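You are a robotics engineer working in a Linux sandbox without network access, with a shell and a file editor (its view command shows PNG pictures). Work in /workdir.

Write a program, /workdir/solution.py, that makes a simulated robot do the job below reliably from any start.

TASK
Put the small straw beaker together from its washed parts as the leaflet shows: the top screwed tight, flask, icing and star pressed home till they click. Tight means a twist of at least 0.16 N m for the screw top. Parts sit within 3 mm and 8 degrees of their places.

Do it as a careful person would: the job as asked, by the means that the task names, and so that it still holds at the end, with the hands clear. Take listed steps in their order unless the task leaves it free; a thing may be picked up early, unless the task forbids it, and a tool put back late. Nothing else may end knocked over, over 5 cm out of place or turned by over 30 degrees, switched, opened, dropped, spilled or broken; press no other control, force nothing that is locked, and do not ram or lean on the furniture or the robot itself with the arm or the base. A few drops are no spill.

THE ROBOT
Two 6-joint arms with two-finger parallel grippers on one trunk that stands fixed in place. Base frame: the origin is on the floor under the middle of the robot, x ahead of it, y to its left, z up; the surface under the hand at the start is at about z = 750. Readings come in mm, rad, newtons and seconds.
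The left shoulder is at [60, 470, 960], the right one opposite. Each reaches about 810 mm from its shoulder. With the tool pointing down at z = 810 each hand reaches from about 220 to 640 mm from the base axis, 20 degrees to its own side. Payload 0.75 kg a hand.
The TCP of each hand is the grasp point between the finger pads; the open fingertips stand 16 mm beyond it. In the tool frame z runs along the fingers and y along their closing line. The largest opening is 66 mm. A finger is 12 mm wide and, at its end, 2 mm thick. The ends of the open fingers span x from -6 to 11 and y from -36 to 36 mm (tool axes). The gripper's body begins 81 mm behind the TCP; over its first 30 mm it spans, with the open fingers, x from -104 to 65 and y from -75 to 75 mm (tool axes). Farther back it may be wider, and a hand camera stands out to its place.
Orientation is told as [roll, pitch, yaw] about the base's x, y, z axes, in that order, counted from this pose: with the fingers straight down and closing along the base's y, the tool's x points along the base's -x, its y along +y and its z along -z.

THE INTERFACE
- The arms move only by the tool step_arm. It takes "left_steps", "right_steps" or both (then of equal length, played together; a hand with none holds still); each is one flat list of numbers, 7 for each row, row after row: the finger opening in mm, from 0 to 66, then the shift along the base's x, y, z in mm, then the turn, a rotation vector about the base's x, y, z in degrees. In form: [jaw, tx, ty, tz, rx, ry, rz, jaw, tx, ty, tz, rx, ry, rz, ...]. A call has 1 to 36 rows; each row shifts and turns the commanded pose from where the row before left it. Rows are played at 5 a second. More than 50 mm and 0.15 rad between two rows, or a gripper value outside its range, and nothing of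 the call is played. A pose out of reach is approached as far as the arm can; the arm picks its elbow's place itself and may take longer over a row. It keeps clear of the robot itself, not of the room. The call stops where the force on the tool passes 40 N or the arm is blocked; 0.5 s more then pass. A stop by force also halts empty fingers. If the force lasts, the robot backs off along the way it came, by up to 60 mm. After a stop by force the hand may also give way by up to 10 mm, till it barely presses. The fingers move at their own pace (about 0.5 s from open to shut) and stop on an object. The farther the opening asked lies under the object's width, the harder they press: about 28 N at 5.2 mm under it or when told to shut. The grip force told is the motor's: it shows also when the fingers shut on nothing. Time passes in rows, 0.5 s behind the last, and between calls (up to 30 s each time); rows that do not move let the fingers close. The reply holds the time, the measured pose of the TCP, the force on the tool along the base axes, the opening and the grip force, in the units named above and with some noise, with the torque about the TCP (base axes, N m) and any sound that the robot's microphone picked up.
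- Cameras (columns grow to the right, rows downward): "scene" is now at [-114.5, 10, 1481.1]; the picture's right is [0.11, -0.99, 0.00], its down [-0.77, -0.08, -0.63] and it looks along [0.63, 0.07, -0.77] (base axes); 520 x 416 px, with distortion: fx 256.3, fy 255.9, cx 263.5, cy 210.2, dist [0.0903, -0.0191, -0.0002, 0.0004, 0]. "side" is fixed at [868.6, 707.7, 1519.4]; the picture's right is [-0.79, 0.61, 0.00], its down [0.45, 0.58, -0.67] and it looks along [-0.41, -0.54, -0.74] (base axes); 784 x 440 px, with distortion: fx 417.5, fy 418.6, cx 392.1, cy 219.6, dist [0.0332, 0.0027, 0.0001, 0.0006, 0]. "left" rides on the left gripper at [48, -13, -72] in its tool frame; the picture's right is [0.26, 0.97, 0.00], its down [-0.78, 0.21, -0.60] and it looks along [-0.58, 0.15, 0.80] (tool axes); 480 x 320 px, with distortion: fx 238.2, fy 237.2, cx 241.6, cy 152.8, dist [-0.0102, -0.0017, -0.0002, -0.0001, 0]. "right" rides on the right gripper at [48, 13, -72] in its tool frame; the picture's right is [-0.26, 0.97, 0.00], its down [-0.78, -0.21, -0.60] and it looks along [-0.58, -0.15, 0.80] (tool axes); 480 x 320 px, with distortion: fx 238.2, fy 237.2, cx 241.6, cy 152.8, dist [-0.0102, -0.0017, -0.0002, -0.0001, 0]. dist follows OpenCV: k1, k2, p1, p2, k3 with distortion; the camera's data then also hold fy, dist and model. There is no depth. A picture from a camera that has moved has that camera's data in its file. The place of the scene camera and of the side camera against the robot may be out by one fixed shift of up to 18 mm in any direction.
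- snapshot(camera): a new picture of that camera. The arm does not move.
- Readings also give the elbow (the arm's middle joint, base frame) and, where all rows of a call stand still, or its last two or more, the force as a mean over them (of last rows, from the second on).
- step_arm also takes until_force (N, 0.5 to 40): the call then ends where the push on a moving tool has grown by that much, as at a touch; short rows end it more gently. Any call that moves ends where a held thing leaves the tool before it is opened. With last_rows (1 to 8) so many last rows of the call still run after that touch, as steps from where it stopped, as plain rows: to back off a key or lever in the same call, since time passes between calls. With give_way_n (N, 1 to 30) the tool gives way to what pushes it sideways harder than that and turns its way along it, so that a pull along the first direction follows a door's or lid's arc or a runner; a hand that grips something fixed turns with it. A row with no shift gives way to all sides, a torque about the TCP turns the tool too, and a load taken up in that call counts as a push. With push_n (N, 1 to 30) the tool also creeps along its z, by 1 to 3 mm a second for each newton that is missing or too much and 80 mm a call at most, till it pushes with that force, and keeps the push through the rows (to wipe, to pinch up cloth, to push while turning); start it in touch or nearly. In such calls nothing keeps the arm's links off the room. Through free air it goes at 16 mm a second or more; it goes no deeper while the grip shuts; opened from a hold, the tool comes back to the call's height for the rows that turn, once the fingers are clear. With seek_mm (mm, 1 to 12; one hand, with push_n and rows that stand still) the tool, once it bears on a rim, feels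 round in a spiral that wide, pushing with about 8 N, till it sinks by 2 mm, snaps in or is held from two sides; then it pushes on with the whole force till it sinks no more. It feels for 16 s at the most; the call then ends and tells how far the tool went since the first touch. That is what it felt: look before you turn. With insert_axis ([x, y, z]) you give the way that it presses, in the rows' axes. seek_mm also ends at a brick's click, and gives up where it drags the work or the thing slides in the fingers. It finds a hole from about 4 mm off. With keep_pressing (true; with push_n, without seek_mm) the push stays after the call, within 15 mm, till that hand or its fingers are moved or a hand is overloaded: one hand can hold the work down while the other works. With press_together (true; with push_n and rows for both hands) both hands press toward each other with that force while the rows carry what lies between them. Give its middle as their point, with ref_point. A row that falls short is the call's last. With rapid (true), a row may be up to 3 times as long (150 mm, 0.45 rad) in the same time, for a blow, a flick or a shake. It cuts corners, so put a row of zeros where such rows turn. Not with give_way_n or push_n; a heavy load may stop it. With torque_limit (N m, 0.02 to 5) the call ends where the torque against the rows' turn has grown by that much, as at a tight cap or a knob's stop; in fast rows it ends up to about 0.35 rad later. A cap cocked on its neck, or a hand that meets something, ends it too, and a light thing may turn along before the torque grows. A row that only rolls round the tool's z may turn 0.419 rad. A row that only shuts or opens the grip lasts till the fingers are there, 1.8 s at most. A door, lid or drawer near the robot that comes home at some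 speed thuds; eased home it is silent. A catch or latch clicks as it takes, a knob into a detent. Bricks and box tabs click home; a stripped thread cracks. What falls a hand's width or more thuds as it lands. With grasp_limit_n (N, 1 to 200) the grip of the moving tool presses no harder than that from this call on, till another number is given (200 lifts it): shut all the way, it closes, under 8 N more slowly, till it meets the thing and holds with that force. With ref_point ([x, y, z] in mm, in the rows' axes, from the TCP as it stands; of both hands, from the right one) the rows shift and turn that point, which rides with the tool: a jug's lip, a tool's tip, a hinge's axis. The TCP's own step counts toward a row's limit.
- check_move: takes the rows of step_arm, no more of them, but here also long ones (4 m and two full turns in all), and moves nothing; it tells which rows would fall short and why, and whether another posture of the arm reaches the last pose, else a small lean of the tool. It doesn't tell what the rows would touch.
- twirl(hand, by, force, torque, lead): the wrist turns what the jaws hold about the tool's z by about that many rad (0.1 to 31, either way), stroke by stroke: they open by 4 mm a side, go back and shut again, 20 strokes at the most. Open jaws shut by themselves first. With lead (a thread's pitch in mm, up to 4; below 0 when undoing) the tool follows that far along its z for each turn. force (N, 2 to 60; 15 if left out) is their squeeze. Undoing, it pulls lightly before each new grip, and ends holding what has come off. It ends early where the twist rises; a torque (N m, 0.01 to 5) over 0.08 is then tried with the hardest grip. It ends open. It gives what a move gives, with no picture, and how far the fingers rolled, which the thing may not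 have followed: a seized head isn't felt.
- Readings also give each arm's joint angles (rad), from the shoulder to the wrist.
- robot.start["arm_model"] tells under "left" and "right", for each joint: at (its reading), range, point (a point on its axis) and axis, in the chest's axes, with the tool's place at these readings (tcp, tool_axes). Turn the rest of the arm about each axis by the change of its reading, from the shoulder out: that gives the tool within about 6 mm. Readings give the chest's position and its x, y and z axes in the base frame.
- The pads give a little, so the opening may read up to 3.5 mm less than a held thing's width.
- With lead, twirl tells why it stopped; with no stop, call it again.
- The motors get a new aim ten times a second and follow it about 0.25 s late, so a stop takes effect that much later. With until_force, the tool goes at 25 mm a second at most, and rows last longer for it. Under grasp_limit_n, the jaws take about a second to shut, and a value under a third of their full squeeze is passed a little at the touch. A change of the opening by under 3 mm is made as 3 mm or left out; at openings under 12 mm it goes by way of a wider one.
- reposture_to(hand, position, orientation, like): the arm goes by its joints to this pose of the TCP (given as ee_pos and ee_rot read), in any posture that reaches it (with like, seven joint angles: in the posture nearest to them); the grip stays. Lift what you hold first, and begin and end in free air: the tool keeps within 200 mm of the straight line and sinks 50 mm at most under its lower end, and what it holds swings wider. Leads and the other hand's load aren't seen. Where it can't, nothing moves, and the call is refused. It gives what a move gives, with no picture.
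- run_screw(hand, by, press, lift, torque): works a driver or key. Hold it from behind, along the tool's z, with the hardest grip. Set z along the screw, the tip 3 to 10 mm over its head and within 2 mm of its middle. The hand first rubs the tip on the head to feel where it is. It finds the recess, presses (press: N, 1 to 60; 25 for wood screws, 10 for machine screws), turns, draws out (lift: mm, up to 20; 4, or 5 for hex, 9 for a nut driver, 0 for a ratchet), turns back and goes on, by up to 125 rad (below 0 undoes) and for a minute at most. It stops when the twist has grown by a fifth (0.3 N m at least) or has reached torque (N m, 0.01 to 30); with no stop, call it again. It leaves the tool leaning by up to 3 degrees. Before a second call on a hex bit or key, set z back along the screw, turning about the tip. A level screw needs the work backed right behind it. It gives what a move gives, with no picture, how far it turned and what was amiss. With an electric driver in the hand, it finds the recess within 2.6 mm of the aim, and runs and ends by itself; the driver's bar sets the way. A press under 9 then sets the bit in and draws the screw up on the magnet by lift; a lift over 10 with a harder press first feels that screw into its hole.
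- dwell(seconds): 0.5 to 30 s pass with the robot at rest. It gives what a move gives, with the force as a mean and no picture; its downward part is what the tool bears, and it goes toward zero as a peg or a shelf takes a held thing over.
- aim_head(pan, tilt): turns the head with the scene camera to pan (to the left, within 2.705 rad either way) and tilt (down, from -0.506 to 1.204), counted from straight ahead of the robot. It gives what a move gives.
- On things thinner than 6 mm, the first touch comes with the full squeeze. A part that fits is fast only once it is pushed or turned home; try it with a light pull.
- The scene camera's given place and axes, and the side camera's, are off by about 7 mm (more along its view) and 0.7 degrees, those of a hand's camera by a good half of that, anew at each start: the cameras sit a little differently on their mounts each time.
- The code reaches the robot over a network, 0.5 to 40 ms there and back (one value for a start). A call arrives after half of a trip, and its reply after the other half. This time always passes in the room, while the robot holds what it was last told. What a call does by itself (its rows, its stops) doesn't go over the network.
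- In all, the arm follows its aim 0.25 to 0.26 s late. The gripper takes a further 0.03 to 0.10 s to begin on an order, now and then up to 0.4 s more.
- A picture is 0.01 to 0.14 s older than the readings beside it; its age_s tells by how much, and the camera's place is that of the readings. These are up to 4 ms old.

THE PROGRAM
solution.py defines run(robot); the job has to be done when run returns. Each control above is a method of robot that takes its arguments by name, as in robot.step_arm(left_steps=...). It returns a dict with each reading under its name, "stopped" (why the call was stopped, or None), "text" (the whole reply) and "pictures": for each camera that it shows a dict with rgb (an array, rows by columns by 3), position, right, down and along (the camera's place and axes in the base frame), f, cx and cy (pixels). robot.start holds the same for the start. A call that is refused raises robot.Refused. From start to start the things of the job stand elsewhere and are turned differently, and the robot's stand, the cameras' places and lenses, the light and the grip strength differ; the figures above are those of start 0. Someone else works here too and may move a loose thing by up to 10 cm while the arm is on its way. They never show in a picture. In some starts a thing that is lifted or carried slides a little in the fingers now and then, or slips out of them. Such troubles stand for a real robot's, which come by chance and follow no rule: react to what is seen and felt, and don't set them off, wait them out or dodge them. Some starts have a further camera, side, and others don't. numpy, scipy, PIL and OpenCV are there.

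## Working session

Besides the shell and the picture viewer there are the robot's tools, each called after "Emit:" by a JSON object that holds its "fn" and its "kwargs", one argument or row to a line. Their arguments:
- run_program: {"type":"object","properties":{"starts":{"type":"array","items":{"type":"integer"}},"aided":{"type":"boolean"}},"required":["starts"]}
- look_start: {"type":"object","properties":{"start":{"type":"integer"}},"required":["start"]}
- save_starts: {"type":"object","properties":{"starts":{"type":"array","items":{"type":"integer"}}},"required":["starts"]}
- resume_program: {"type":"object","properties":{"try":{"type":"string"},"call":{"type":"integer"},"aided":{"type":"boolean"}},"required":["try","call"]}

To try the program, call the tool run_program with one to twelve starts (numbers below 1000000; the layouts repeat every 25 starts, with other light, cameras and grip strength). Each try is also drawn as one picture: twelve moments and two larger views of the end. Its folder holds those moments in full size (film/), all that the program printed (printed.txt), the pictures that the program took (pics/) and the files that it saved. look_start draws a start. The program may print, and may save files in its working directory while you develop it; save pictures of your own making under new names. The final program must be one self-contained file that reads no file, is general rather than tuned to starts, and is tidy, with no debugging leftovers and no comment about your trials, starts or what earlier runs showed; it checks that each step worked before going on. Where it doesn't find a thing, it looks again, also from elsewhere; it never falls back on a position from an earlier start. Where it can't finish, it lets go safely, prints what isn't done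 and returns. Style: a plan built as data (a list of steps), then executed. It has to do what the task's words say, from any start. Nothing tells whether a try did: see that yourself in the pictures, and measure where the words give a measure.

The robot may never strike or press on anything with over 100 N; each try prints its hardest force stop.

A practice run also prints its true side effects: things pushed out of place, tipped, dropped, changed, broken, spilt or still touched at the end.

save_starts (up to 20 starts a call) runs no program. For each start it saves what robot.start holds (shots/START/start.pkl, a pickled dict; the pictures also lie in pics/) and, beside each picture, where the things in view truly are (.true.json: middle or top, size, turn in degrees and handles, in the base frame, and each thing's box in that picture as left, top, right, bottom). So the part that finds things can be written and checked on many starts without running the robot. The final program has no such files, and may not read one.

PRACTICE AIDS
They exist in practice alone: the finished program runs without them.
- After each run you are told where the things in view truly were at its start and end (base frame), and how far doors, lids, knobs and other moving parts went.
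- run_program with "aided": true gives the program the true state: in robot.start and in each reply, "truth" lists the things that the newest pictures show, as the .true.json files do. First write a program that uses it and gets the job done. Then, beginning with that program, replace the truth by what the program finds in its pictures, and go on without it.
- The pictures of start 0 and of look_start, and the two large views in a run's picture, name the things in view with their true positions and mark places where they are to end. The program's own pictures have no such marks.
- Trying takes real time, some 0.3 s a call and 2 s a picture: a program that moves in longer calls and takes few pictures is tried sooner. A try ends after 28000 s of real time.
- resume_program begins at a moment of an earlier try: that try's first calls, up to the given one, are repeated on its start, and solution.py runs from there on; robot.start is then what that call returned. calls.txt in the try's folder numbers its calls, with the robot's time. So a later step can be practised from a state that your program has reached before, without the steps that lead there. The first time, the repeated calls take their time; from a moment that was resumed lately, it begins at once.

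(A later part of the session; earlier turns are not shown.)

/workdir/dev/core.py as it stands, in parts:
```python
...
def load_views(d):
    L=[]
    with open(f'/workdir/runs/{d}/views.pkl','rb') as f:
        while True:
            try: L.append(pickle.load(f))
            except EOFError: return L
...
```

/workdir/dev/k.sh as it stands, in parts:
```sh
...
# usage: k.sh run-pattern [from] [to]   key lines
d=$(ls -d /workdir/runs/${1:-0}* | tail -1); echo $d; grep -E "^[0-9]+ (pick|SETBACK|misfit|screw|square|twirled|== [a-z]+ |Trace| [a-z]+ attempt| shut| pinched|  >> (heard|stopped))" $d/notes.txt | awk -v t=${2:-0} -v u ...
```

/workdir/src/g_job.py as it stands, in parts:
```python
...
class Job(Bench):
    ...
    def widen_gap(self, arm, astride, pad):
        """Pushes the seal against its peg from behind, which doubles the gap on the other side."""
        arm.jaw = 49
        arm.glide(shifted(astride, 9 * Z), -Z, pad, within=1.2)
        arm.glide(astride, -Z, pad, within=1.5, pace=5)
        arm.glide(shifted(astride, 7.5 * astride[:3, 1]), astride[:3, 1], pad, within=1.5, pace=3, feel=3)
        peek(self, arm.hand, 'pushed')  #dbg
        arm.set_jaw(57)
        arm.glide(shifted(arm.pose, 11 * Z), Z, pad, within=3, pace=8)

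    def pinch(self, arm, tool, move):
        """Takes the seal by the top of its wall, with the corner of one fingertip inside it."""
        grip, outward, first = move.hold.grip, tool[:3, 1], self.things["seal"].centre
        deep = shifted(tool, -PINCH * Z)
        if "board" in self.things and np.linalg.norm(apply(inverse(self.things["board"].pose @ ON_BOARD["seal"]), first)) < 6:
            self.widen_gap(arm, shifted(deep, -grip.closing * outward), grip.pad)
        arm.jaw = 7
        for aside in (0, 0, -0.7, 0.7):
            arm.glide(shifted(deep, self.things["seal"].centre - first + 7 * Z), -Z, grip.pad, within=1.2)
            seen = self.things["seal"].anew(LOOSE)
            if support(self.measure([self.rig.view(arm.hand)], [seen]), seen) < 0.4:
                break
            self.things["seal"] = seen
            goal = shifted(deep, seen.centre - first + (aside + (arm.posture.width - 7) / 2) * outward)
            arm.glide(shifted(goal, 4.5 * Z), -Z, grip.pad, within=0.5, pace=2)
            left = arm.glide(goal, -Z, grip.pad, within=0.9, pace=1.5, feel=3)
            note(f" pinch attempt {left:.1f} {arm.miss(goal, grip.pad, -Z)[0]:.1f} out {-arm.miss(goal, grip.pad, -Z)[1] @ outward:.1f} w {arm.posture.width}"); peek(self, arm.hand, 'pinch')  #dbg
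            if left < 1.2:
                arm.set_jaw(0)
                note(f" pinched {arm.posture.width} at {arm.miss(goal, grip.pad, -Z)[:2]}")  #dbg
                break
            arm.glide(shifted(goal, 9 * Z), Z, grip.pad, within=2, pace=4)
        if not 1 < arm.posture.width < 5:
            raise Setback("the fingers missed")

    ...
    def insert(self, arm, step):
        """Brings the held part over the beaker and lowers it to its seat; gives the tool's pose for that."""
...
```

View /workdir/view/a.png

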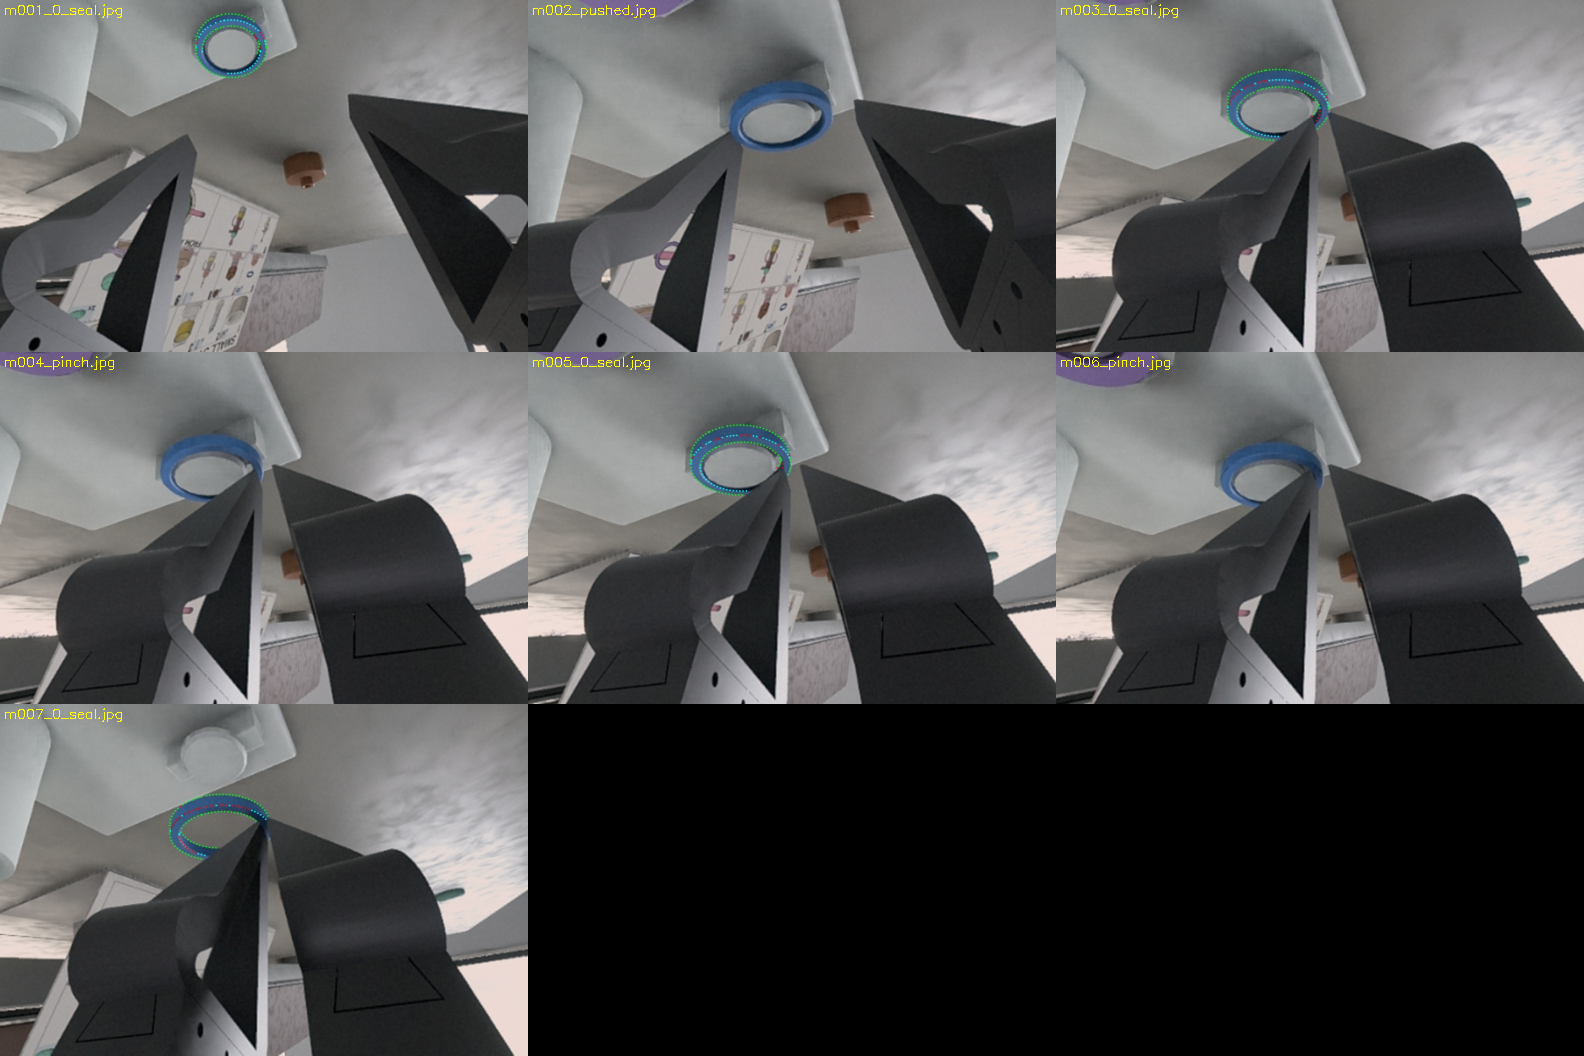

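```bash
cd /workdir; sed -i 's/shifted(astride, 7.5 \* astride/shifted(astride, 6.6 * astride/; s/within=0.9, pace=1.5, feel=3)/within=0.9, pace=1.5, feel=3.5)/' src/g_job.py; python - <<'EOF'
import sys; sys.path.insert(0,'dev')
from core import *
for run in ('042_start107','042_start108','042_start148','042_start106'):
  L=load_views(run); print(run); last=None
  for i,(h,P,o,t) in enumerate(L):
    row=tuple((t[n]['yaw']) for n in ('boot','flask','collar','top','loop','icing') if n in t)
    if o['t']>700 and row!=last and t['loop']['centre'][2]>880: print(i+1,round(o['t']),h,row,t['boot']['centre'][:2]); last=row
EOF
awk '$1>=1195 && $1<=1235' runs/042_start107/notes.txt | sed 's/np.float64//g; s/array//g; s/  */ /g' | cut -c1-150
```

```text
042_start107
119 1123 left (-38.0, 40.0, 180.0, -56.0, 180.0, -171.0) [298.0, -8.0]
120 1129 left (-38.0, 40.0, 180.0, -56.0, -180.0, -171.0) [298.0, -8.0]
125 1176 left (-38.0, 40.0, 180.0, -56.0, -180.0, -172.0) [298.0, -8.0]
126 1188 right (-38.0, 40.0, 180.0, -56.0, -180.0, -120.0) [298.0, -8.0]
131 1233 left (-38.0, 40.0, 165.0, -56.0, 179.0, -120.0) [297.0, -8.0]
141 1368 right (-39.0, 39.0, 165.0, -57.0, 179.0, -120.0) [297.0, -7.0]
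042_start108
88 845 left (-21.0, 142.0, -10.0, -168.0, 170.0, 73.0) [298.0, -76.0]
97 949 right (-21.0, 142.0, -10.0, -168.0, 170.0, -34.0) [298.0, -76.0]
100 993 left (-21.0, 142.0, -10.0, -168.0, 168.0, -35.0) [297.0, -76.0]
109 1097 left (-20.0, 143.0, -9.0, -167.0, 169.0, -34.0) [298.0, -77.0]
042_start148
90 871 left (-54.0, 58.0, 178.0, 158.0, 178.0, -24.0) [303.0, -13.0]
96 928 left (-54.0, 58.0, 178.0, 158.0, 178.0, -25.0) [303.0, -13.0]
97 940 right (-54.0, 58.0, 178.0, 158.0, 178.0, 162.0) [303.0, -13.0]
102 1003 left (-53.0, 59.0, -180.0, 159.0, -179.0, 164.0) [303.0, -4.0]
114 1154 right (-54.0, 58.0, 179.0, 158.0, -180.0, 163.0) [303.0, -2.0]
042_start106
226 1619 left (-48.0, 36.0, -177.0, -164.0, -177.0, -104.0) [290.0, -11.0]
233 1684 right (-48.0, 36.0, -177.0, -164.0, -177.0, -126.0) [290.0, -11.0]
236 1725 left (-48.0, 36.0, -177.0, -164.0, -176.0, -124.0) [290.0, -11.0]
1197 glide ahead 21.6 off [-0.5 1.4 0. ] twist 1.1 push 0.9
1198 glide ahead 10.9 off [-0.6 -0.6 0. ] twist 0.0 push 1.3
1198 glide ahead 4.3 off [-0.4 -0.7 0. ] twist 0.0 push 1.7
1199 glide ahead 1.3 off [0. 0.5 0. ] twist 0.0 push 1.2
1200 glide ahead -1.9 off [ 0.7 -0.1 0. ] twist 0.0 push 1.2
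1201 glide ahead -2.1 off [ 1. -0.5 0. ] twist 0.0 push -0.8
1202 glide ahead -1.4 off [0.1 0.8 0. ] twist 0.0 push -1.8
1202 glide ahead -2.3 off [0.1 0.8 0. ] twist 0.0 push 0.8
1203 glide ahead -3.5 off [ 0.1 -0. 0. ] twist 0.0 push 0.0
1203 glide ahead 3.5 off [ 0.1 -0. 0. ] twist 0.0 push 0.0
1204 glide ahead -0.3 off [ 1. -1. 0.] twist 0.0 push -0.6
1204 icing attempt 0: 20.7 of 25.0 left; [ 1. -1. 0.]
1204 glide ahead 21.7 off [ 1. -1. 0.] twist 0.0 push -0.6
1204 glide ahead 21.8 off [ 0.6 -0.6 0. ] twist 0.0 push -0.6
1205 glide ahead 19.1 off [-0.1 0.4 0. ] twist 0.0 push 0.4
1206 glide ahead 18.2 off [-0. 0.4 0. ] twist 0.0 push 1.2
1206 glide ahead 13.6 off [0.2 0.2 0. ] twist 0.0 push 1.5
1207 glide ahead 9.4 off [-0.1 0.3 0. ] twist 0.0 push 1.2
1208 glide ahead 7.2 off [-0.4 0.3 0. ] twist 0.0 push 4.3
1209 met at 6.9 push 10.6 free 1.2
1209 hop attempt 0: 6.9
1209 truth loop [274.0, -8.0, 903.0] 0° [901.0, 906.0]; icing [297.0, -8.0, 921.0] 1° [911.0, 930.0]
1209 glide ahead 2.6 off [ 0.8 -1.3 0. ] twist 0.0 push 1.0
1210 glide ahead 4.2 off [ 1. -0.8 0. ] twist 0.0 push -0.1
1211 glide ahead -0.4 off [0.1 0.3 0. ] twist 0.0 push 1.8
1211 glide ahead 9.8 off [0.1 0.3 0. ] twist 0.0 push -1.8
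1212 met at 7.8 push 8.5 free 1.2
1212 hop attempt 1: 7.8
1212 truth loop [274.0, -8.0, 903.0] 0° [901.0, 906.0]; icing [299.0, -10.0, 922.0] 2° [912.0, 931.0]
1212 glide ahead 2.4 off [-2.2 1.8 0. ] twist 0.8 push 0.1
1213 glide ahead 4.2 off [-1. -0.2 0. ] twist 0.0 push -0.2
1214 glide ahead 3.9 off [-0.1 -1.2 0. ] twist 0.0 push 1.9
1214 glide ahead 1.7 off [ 0.2 -1.1 0. ] twist 0.0 push 1.8
1215 glide ahead 1.4 off [ 0.1 -1. 0. ] twist 0.0 push 1.6
1216 glide ahead 0.8 off [ 0.6 -1.4 0. ] twist 0.0 push 0.4
1217 glide ahead 0.3 off [-0.4 0.4 0. ] twist 0.0 push 0.3
1217 glide ahead 10.0 off [-0.4 0.4 0. ] twist 0.0 push -0.3
1217 glide ahead 7.1 off [-0.7 1. 0. ] twist 0.0 push 2.6
1218 glide ahead 6.8 off [-0.6 0.6 0. ] twist 0.0 push 3.5
1219 glide ahead 4.2 off [-0.6 -0. 0. ] twist 0.0 push 1.4
1219 glide ahead 2.4 off [-0.1 -0.1 0. ] twist 0.0 push 3.9
1221 met at 2.1 push 8.5 free 2.4
1221 hop attempt 2: 2.1
1222 press 3 left 0.7 off [-0.2 -0.2 0. ] force [ 1.8 -1.8 10.8]
1222 press 6 left 0.7 off [-0.2 -0.3 0. ] force [ 1.8 -1.2 11.9]
1223 press 9 left 0.7 off [ 0.1 -0.6 0. ] force [-0.3 0.3 12.9]
1224 press 12 left 0.6 off [ 0.3 -1.2 0. ] force [-1.2 3.6 13. ]
1224 press 15 left 0.3 off [ 0.2 -0.8 0. ] force [-1.2 1.7 15.3]
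1225 >> heard: snap
1225 press 18 left -0.3 off [ 0.1 -0.5 0. ] force [-0.1 3.2 18. ]
1227 glide ahead 22.0 off [ 0. -0. 0.] twist 0.0 push -0.8
1228 glide ahead 20.2 off [ 1.4 -2.4 0.1] twist 0.9 push 1.9
1229 glide ahead 15.6 off [ 1.9 -3. 0.1] twist 1.3 push 1.7
1230 glide ahead 4.5 off [0.4 0.3 0. ] twist 0.0 push 1.6
1230 glide ahead 4.0 off [ 0.5 -0.2 0. ] twist 0.7 push 1.1
1231 glide ahead 1.1 off [ 0.2 0.3 -0. ] twist 0.0 push 0.3
1232 glide ahead -0.8 off [-0.2 0.5 -0. ] twist 0.0 push 1.0
1233 m132 0.89 icing at [298. -7. 905.3] tilt 1.0 d [ 0.3 -1.2 0.1] [0.6 1.2 0.2] sq -0.00 true-est [-1.2 -0.9 1. ] tilt 0
1233 m132 0.70 boot at [298.5 -7.3 749.9] tilt 0.2 d [-0.1 -0.5 -0.1] [-0.2 -0.1 -0. ] sq -0.00 true-est [-1.4 -0.7 -0.5] tilt 0
1233 m132 0.83 loop at [298.7 -7.1 900.4] tilt 0.2 d [0.6 0.2 0.1] [ 0. 0. -1.] sq 0.00 true-est [-0.7 -1.4 0.6] tilt 0
1233 parts flask 0.33 [-0.1 -0.1 0. ] band 0.42 [-0.2 0.1 0.1] collar 0.73 [0.1 0.3 0.1] sieve 0.00 [0. 0. 0.] seal 0.00 [0. 0. 0.] top 0.42 [-0.3 -0.
1233 misfit icing [-0.1 0.3 1.2 0. ] support 0.89
1233 == star call 996 cpu 165 real 2084
1233 pick star right cost 8.4 direct False lean -105 open 39 tool z [ 0.2 -0.04 -0.98] q [ 45. 50. 66. -14. 57. -118.]
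```

```bash
cd /workdir; ls; wc -l src/*.py; ls runs | tail -20; cat src/a_geom.py src/b_parts.py
```

```text
dev
pics
runs
shots
solution.py
src
start0
view
   190 src/a_geom.py
   164 src/b_parts.py
   336 src/c_vision.py
   239 src/d_find.py
   356 src/e_motion.py
   129 src/f_grasp.py
   779 src/g_job.py
  2193 total
036_start112
036_start113
036_start114
037_start110
038_start101
038_start102
038_start104
039_start110
040_start102
040_start103
040_start105
040_start123
041_start123
042_start106
042_start107
042_start108
042_start148
043_start148
044_start148
045_start148
"""Puts the small straw beaker together from its washed parts, as the leaflet shows.

Both hand cameras survey the table. Fitting models of the parts to these pictures finds the parts
and calibrates the arms. Each part is then picked, measured in the hand, lined up over the beaker
by sight, set down by feel and checked. Lengths are in mm, angles in rad.
"""
import itertools
from dataclasses import dataclass, replace

import cv2
import numpy as np
from scipy.spatial import cKDTree
from scipy.spatial.transform import Rotation

# ---------------------------------------------------------------- geometry and kinematics

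TABLE = 750.0
X, Y, Z = np.eye(3)
DEG = np.pi / 180
HANDS = ("left", "right")
OTHER = {"left": "right", "right": "left"}
SIDE = {"left": 1, "right": -1}
SHOULDER = {hand: np.array([60.0, 470.0 * SIDE[hand], 960.0]) for hand in HANDS}
UPPER_ARM, FOREARM, HAND_LENGTH = np.array([59.55, 0.0, 300.0]), 300.0, 199.8
JOINT_LOW = np.array([-3.054, -1.815, 0.035, -3.054, -1.832, -3.054])
JOINT_HIGH = np.array([3.054, 1.221, 3.106, 3.054, 2.199, 3.054])
TOOL_DOWN = np.diag([-1.0, 1.0, -1.0])
OPEN = 66.0


def unit(v):
    return np.asarray(v, float) / np.linalg.norm(v)


def turn(rotvec):
    return cv2.Rodrigues(np.asarray(rotvec, float))[0]


def rotvec_of(rotation):
    return Rotation.from_matrix(rotation).as_rotvec()


def wrap(angle, period=2 * np.pi):
    return (angle + period / 2) % period - period / 2


def heading(v):
    return np.arctan2(v[1], v[0])


def angle_between(a, b):
    return np.arccos(np.clip(np.dot(unit(a), unit(b)), -1, 1))


def swing(a, b):
    """The smallest rotation that takes direction a to direction b."""
    axis = np.cross(a, b)
    return turn(axis / (np.linalg.norm(axis) + 1e-12) * angle_between(a, b))


def frame(position=(0, 0, 0), rotation=np.eye(3)):
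    pose = np.eye(4)
    pose[:3, :3], pose[:3, 3] = rotation, position
    return pose


def inverse(pose):
    return np.linalg.inv(pose)


def shifted(pose, shift):
    return frame(pose[:3, 3] + shift, pose[:3, :3])


def apply(pose, points):
    return np.asarray(points, float) @ pose[:3, :3].T + pose[:3, 3]


def blend(a, b, share):
    rotation = turn(share * rotvec_of(b[:3, :3] @ a[:3, :3].T)) @ a[:3, :3]
    return frame(a[:3, 3] + share * (b[:3, 3] - a[:3, 3]), rotation)


def tool_rotation(yaw, lean=0.0):
    """Fingers down and closing level, their tips leaning toward the heading yaw."""
    return turn(yaw * Z) @ turn(-lean * Y) @ TOOL_DOWN


def forward(hand, q):
    """The tool's pose, the elbow and the wrist at the joint angles q."""
    spin = -SIDE[hand] * Z
    rotation = turn(q[0] * spin) @ turn(q[1] * Y)
    elbow = SHOULDER[hand] + rotation @ UPPER_ARM
    rotation = rotation @ turn(q[2] * Y)
    wrist = elbow + FOREARM * rotation[:, 2]
    rotation = rotation @ turn(q[3] * spin) @ turn(q[4] * Y) @ turn(q[5] * spin)
    return frame(wrist + HAND_LENGTH * rotation[:, 2], rotation), elbow, wrist


def joints_for(hand, pose):
    """Joint angles for a tool pose with the elbow up; None where the wrist is out of reach."""
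    wrist = pose[:3, 3] - HAND_LENGTH * pose[:3, 2] - SHOULDER[hand]
    length, crook = np.linalg.norm(UPPER_ARM), np.arctan2(UPPER_ARM[0], UPPER_ARM[2])
    cosine = (wrist @ wrist - length ** 2 - FOREARM ** 2) / (2 * length * FOREARM)
    if abs(cosine) >= 1:
        return None
    bend, waist = np.arccos(cosine), heading(wrist)
    shoulder = (np.arctan2(np.hypot(*wrist[:2]), wrist[2]) - crook
                - np.arctan2(FOREARM * np.sin(bend), length + FOREARM * cosine))
    rest = (turn(waist * Z) @ turn((shoulder + bend + crook) * Y)).T @ pose[:3, :3]
    sign = -SIDE[hand]
    return np.array([sign * waist, shoulder, bend + crook, sign * heading(rest[:, 2]),
                     np.arccos(np.clip(rest[2, 2], -1, 1)), sign * np.arctan2(rest[2, 1], -rest[2, 0])])


# ---------------------------------------------------------------- meshes


def skin(rings, closed=False):
    """Triangles over a row of vertex rings; the ends are capped unless the row closes on itself."""
    rings = np.asarray(rings, float)
    count, size = rings.shape[:2]
    vertices, faces = rings.reshape(-1, 3), []
    for i, j in itertools.product(range(count - 1 + closed), range(size)):
        a, b = i * size + j, i * size + (j + 1) % size
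        c, d = (i + 1) % count * size + (j + 1) % size, (i + 1) % count * size + j
        faces += [(a, b, c), (a, c, d)]
    if not closed:
        last, centre = (count - 1) * size, len(vertices)
        vertices = np.vstack([vertices, rings[0].mean(0), rings[-1].mean(0)])
        for j in range(size):
            faces += [(centre, (j + 1) % size, j), (centre + 1, last + j, last + (j + 1) % size)]
    faces = np.array(faces)
    return vertices, faces if np.linalg.det(vertices[faces]).sum() > 0 else faces[:, ::-1]


def lathe(profile, hollow=True, at=(0, 0), sides=40):
    """A turned body from (radius, height) points; a hollow one's profile is its wall's section."""
    angles = np.arange(sides) * 2 * np.pi / sides
    return skin([np.c_[at[0] + r * np.cos(angles), at[1] + r * np.sin(angles), np.full(sides, z)]
                 for r, z in profile], hollow)


def ring(inner, outer, low, high, at=(0, 0)):
    return lathe([(inner, low), (outer, low), (outer, high), (inner, high)], at=at)


def box(low, high):
    corners = [(low[0], low[1]), (high[0], low[1]), (high[0], high[1]), (low[0], high[1])]
    return skin([[(x, y, z) for x, y in corners] for z in (low[2], high[2])])


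def tube(path, radius):
    """A round bar along (x, z) points."""
    path = np.array([(x, 0.0, z) for x, z in path])
    angles = np.arange(12)[:, None] * np.pi / 6
    return skin([point + radius * (np.cos(angles) * Y + np.sin(angles) * np.cross(unit(along), Y))
                 for point, along in zip(path, np.gradient(path, axis=0))])


class Mesh:
    """Closed pieces of triangles, with each edge's two faces."""

    def __init__(self, *pieces):
        starts = np.cumsum([0] + [len(vertices) for vertices, _ in pieces])
        self.vertices = np.vstack([vertices for vertices, _ in pieces])
        self.faces = np.vstack([faces + start for (_, faces), start in zip(pieces, starts)])
        corners = self.vertices[self.faces]
        normals = np.cross(corners[:, 1] - corners[:, 0], corners[:, 2] - corners[:, 0])
        self.areas = np.linalg.norm(normals, axis=1) / 2
        self.normals = normals / (2 * self.areas[:, None] + 1e-12)
        self.middles = corners.mean(1)
        pairs = np.sort(np.stack([self.faces, np.roll(self.faces, -1, 1)], 2).reshape(-1, 2), 1)
        order = np.lexsort(pairs.T)
        self.edges, self.sides = pairs[order[::2]], order.reshape(-1, 2) // 3
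        self.sharp = (self.normals[self.sides[:, 0]] * self.normals[self.sides[:, 1]]).sum(1) < 0.6
        self.centre = (self.vertices.min(0) + self.vertices.max(0)) / 2
        self.radius = np.linalg.norm(self.vertices - self.centre, axis=1).max()

    def facing(self, eye):
        return ((eye - self.middles) * self.normals).sum(1) > 0

    def cloud(self, spacing):
        """Points all over the surface, about that far apart."""
        random = np.random.default_rng(0)
        count = int(8 * self.areas.sum() / spacing ** 2)
        faces = random.choice(len(self.faces), count, p=self.areas / self.areas.sum())
        points = (random.dirichlet([1, 1, 1], count)[:, :, None] * self.vertices[self.faces[faces]]).sum(1)
        points = np.vstack([self.vertices, points])
        return points[np.unique(np.round(points / spacing), axis=0, return_index=True)[1]]


# ---------------------------------------------------------------- the things of the job


@dataclass
class Grip:
    """Where the fingers meet a part: at a height and aside along its x, with their tips depth beyond.

    They close across its axis, from any of the spins round it and leans from it (in degrees), unless canted about its y.
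    closing moves the point along the closing line, to take a wall; corner moves it across the fingertip.
    """
    height: float
    width: float
    depth: float
    squeeze: float
    spins: tuple = tuple(range(0, 360, 10))
    aside: float = 0.0
    closing: float = 0.0
    leans: tuple = tuple(range(-170, 181, 10))
    corner: float = 0.0
    cant: float = 0.0
    cost: float = 0.0

    @property
    def pad(self):
        return np.array([FINGER_MIDDLE + self.corner, 0, FINGER_TIP - self.depth])


@dataclass
class Part:
    """A thing's shape about its own axis, z, and how it looks, lies and may be held.

    grips are good for fitting it, shifting ones only for moving it about on the table.
    """
    name: str
    mesh: Mesh
    colour: complex = None
    stands_out: callable = None
    rests: tuple = (0,)
    grips: tuple = ()
    shifting: tuple = ()
    crown: Grip = None
    symmetry: float = 0.0
    clear: bool = False
    soft: bool = False
    rim: tuple = None
    trusted: callable = lambda points: np.ones(len(points), bool)

    def __post_init__(self):
        self.cloud = self.mesh.cloud(max(2.0, self.mesh.radius / 30))
        self.sparse = self.mesh.cloud(max(5.0, self.mesh.radius / 9))


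def chroma(rgb):
    """Hue and saturation as one complex number."""
    red, green, blue = np.moveaxis(np.asarray(rgb, np.float32), -1, 0)
    light = (red + green + blue) / 3 + 15
    return (red - (green + blue) / 2) / light + 0.866j * (green - blue) / light


def brightness(rgb):
    return np.log(rgb.sum(-1) + 30)


def darkness(rgb):
    return -brightness(rgb)


def blueness(rgb):
    return 2.5 * (np.log(rgb[..., 2] + 15) - np.log(rgb[..., 0] + 15))


def finger_mesh(side):
    sections = [(17.8, -1.6, 8.4, 0, 1.5), (-32, -19.1, 18.2, 4.6, 23.3), (-44, -29, 29, 5, 28), (-58, -29, 29, 5, 28)]
    return Mesh(skin([[(back, side * inner, z), (front, side * inner, z), (front, side * outer, z),
                       (back, side * outer, z)] for z, back, front, inner, outer in sections]))


def collar_mesh():
    handle = np.array([(30, 1), (49.5, -0.3), (56.2, -6.5), (61.8, -26), (61.4, -32.2), (54.8, -46.8), (50.5, -56)])
    return Mesh(ring(21.5, 28, 0, 4.8), tube(handle, 4.2), tube(handle * [-1, 1], 4.2))


def icing_mesh():
    angles = np.arange(40) * np.pi / 20
    profile = [(4, 0, 0), (24.4, 0, 0.6), (26.2, 1.9, 0.6), (26.2, 9, 0.6), (21.7, 14.8, 0.4), (10, 17, 0), (4, 17.5, 0)]
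    return Mesh(skin([np.c_[(r + wave * np.cos(8 * angles))[:, None] * np.c_[np.cos(angles), np.sin(angles)],
                            np.full(40, z)] for r, z, wave in profile], closed=True))


def star_mesh():
    angles, radii = np.arange(10) * np.pi / 5, np.tile([20, 12.1], 5)
    faces = [np.c_[radii * np.sin(angles), np.full(10, y), 37.5 + radii * np.cos(angles)] for y in (-5.3, 5.3)]
    return Mesh(skin(faces), ring(4.2, 7.5, 0, 26.6))


def board_mesh():
    return Mesh(box((-130, -75, 0), (130, 75, 8)), ring(4.5, 8, 7, 55, (95, 45)),
                box((-101, -64, 7), (-89, -16, 22)), lathe([(15, 21), (15, 26.5)], False, (-95, -40)),
                box((-41, -46, 7), (36, -34, 22)), lathe([(8, 21), (8, 26.5)], False, (-25, -40)),
                lathe([(23, 7), (23, 76), (20, 76), (20, 82)], False, (-35, 35)),
                lathe([(3, 7), (3, 28)], False, (95, -40), 12))


def leaflet_mesh():
    return Mesh(skin([[(x, 0, 0), (x, 147, 265), (x, 149, 264), (x, 2, 0)] for x in (-210, 210)]))


def crown(height, opening, spins=Grip.spins):
    """Fingertips that far apart, just over a face at that height that they can press on."""
    return Grip(height + 3, opening, 0, 0, spins, leans=(0, 10, 20, 30))


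FINE = tuple(range(-175, 181, 5))
ALONG, ACROSS, NEARLY_ACROSS = (90, 270), (0, 180), (0, 15, 30, 150, 165, 180, 195, 210, 330, 345)
PARTS = {part.name: part for part in [
    Part("boot", Mesh(lathe([(28, 0), (32, 0), (36, 35.3), (28, 35.3)])), stands_out=brightness,
         grips=[Grip(28, 8, 6, 10, closing=31.5)], soft=True, rim=(32, 35.3)),
    Part("flask", Mesh(lathe([(25.8, 0), (25.8, 107.5), (20.3, 108.6), (20.3, 133), (17.5, 133), (17.5, 113)], False)),
         stands_out=blueness, rests=(90, 0), grips=[Grip(75, 52, 12, 40), Grip(92, 52, 12, 40, cost=1)],
         shifting=[Grip(height, 52, 12, 40, cost=1) for height in (20, 50)], crown=crown(133, 36.5), clear=True),
    Part("band", Mesh(ring(27, 30, 0, 31.6)), chroma((170, 150, 25)), rests=(0, 90),
         grips=[Grip(29, 3, 3, 20, closing=28.5)], crown=crown(31.6, 55)),
    Part("collar", collar_mesh(), chroma((215, 115, 160)), rests=(0, 68, 180), symmetry=np.pi,
         grips=[Grip(2.4, 56, 5, 15, NEARLY_ACROSS), Grip(2.4, 56, 5, 20, (45, 60, 120, 135, 225, 240, 300, 315), cost=1)],
         shifting=[Grip(height, 8.4, depth, 25, spins, side * aside, cost=5 - depth / 2) for side in (-1, 1) for depth in (6, 3)
                   for height, aside, spins in ((-29, 61.6, range(0, 360, 20)), (0.2, 42, ACROSS))],
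         crown=crown(4.8, 47, NEARLY_ACROSS)),
    Part("sieve", Mesh(lathe([(14.6, 0), (16.1, 2.8), (16.1, 95.8), (20.4, 95.8), (20.4, 97.6), (16.3, 97.6),
                              (16.3, 101), (14.4, 101), (14.4, 80)], False)),
         chroma((190, 45, 40)), rests=(0, 87, 180), grips=[Grip(96.7, 41, 3, 12)], crown=crown(97.6, 35)),
    Part("seal", Mesh(ring(16.9, 20.4, 0, 4.8)), chroma((45, 100, 185)),
         grips=[Grip(8.2, 3.5, 0, 200, spins, closing=19.3, leans=(30,), corner=4.1, cost=cost)
                for spins, cost in (((-8, 0, 8, 172, 180, 188), 0), (Grip.spins, 6))]),
    Part("top", Mesh(lathe([(22, 0), (27.1, 0), (27.1, 27.4), (8.8, 27.4), (8.8, 39), (4, 39), (4, 24), (22, 24)])),
         chroma((135, 75, 42)), rests=(0, 90, 155), grips=[Grip(17, 54, 8, 20)]),
    Part("straw", Mesh(lathe([(3.5, 0), (3.5, 106.5), (7.3, 106.5), (7.3, 109.7), (3.5, 109.7), (3.5, 139)],
                             False, sides=20)),
         chroma((180, 100, 22)), rests=(88,), grips=[Grip(126, 7, 5, 8), Grip(126, 7, 2, 8, cost=1), Grip(126, 7, 0, 8, cost=3)], crown=crown(109.7, 10),
         soft=True),
    Part("loop", Mesh(ring(10, 15, 0, 4.2), ring(11, 15, 0, 4.2, (48, 0)), box((12, -5, 0.01), (35.5, 5, 4.19))),
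         chroma((135, 90, 190)), symmetry=2 * np.pi, crown=crown(4.2, 23, ACROSS), soft=True,
         grips=[Grip(2.1, 30, 4, 10, ACROSS, aside=48), Grip(2.6, 30, 1.4, 10, ACROSS, aside=48, cost=2)]),
    Part("icing", icing_mesh(), chroma((110, 190, 175)), rests=(0, 180), symmetry=np.pi / 4,
         grips=[Grip(5.5, 52, 3.5, 40)], crown=crown(17.2, 16)),
    Part("star", star_mesh(), chroma((215, 115, 160)), rests=(93,), symmetry=np.pi,
         grips=[Grip(38, 40, depth, 40, ALONG, cost=(3 - depth) / 2) for depth in (3, 1.5, 0)], crown=crown(55.6, 19, ALONG),
         shifting=[Grip(height, width, depth, 20, ALONG, leans=FINE, cant=cant, cost=2.5 - depth / 2 + dearer)
                   for height, width, cants, dearer in ((38, 40, range(-40, 41, 10), 0), (38, 40, (-57, -50, 50, 57), 1),
                                                        (11, 15, [0], 0), (29, 58, range(70, 111, 10), 1))
                   for cant in cants for depth in (2.5, 0)]),
    Part("board", board_mesh(), stands_out=brightness, symmetry=2 * np.pi),
    Part("leaflet", leaflet_mesh(), stands_out=brightness, symmetry=2 * np.pi),
]}
BOARD_HALF, BOARD_THICKNESS = np.array([130, 75]), 8
ON_BOARD = {"seal": frame((-95, -40, 22)), "loop": frame((-25, -40, 22)), "straw": frame((95, 45, 8))}

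FINGER_TIP, FINGER_MIDDLE = 17.8, 3.4
HAND_BOXES = np.array([[(-37, -75, -125), (37, 75, -81)], [(30, -35, -115), (65, 35, -78)],
                       [(-105, -35, -190), (0, 35, -86)], [(-35, -40, -235), (35, 40, -111)]], float)
HAND_PIECES = {side: Part("finger", finger_mesh(side), stands_out=darkness, trusted=lambda points: points[:, 2] > -20)
               for side in (-1, 1)}
HAND_PIECES[0] = Part("gripper", Mesh(*(box(*corners) for corners in HAND_BOXES)))
```

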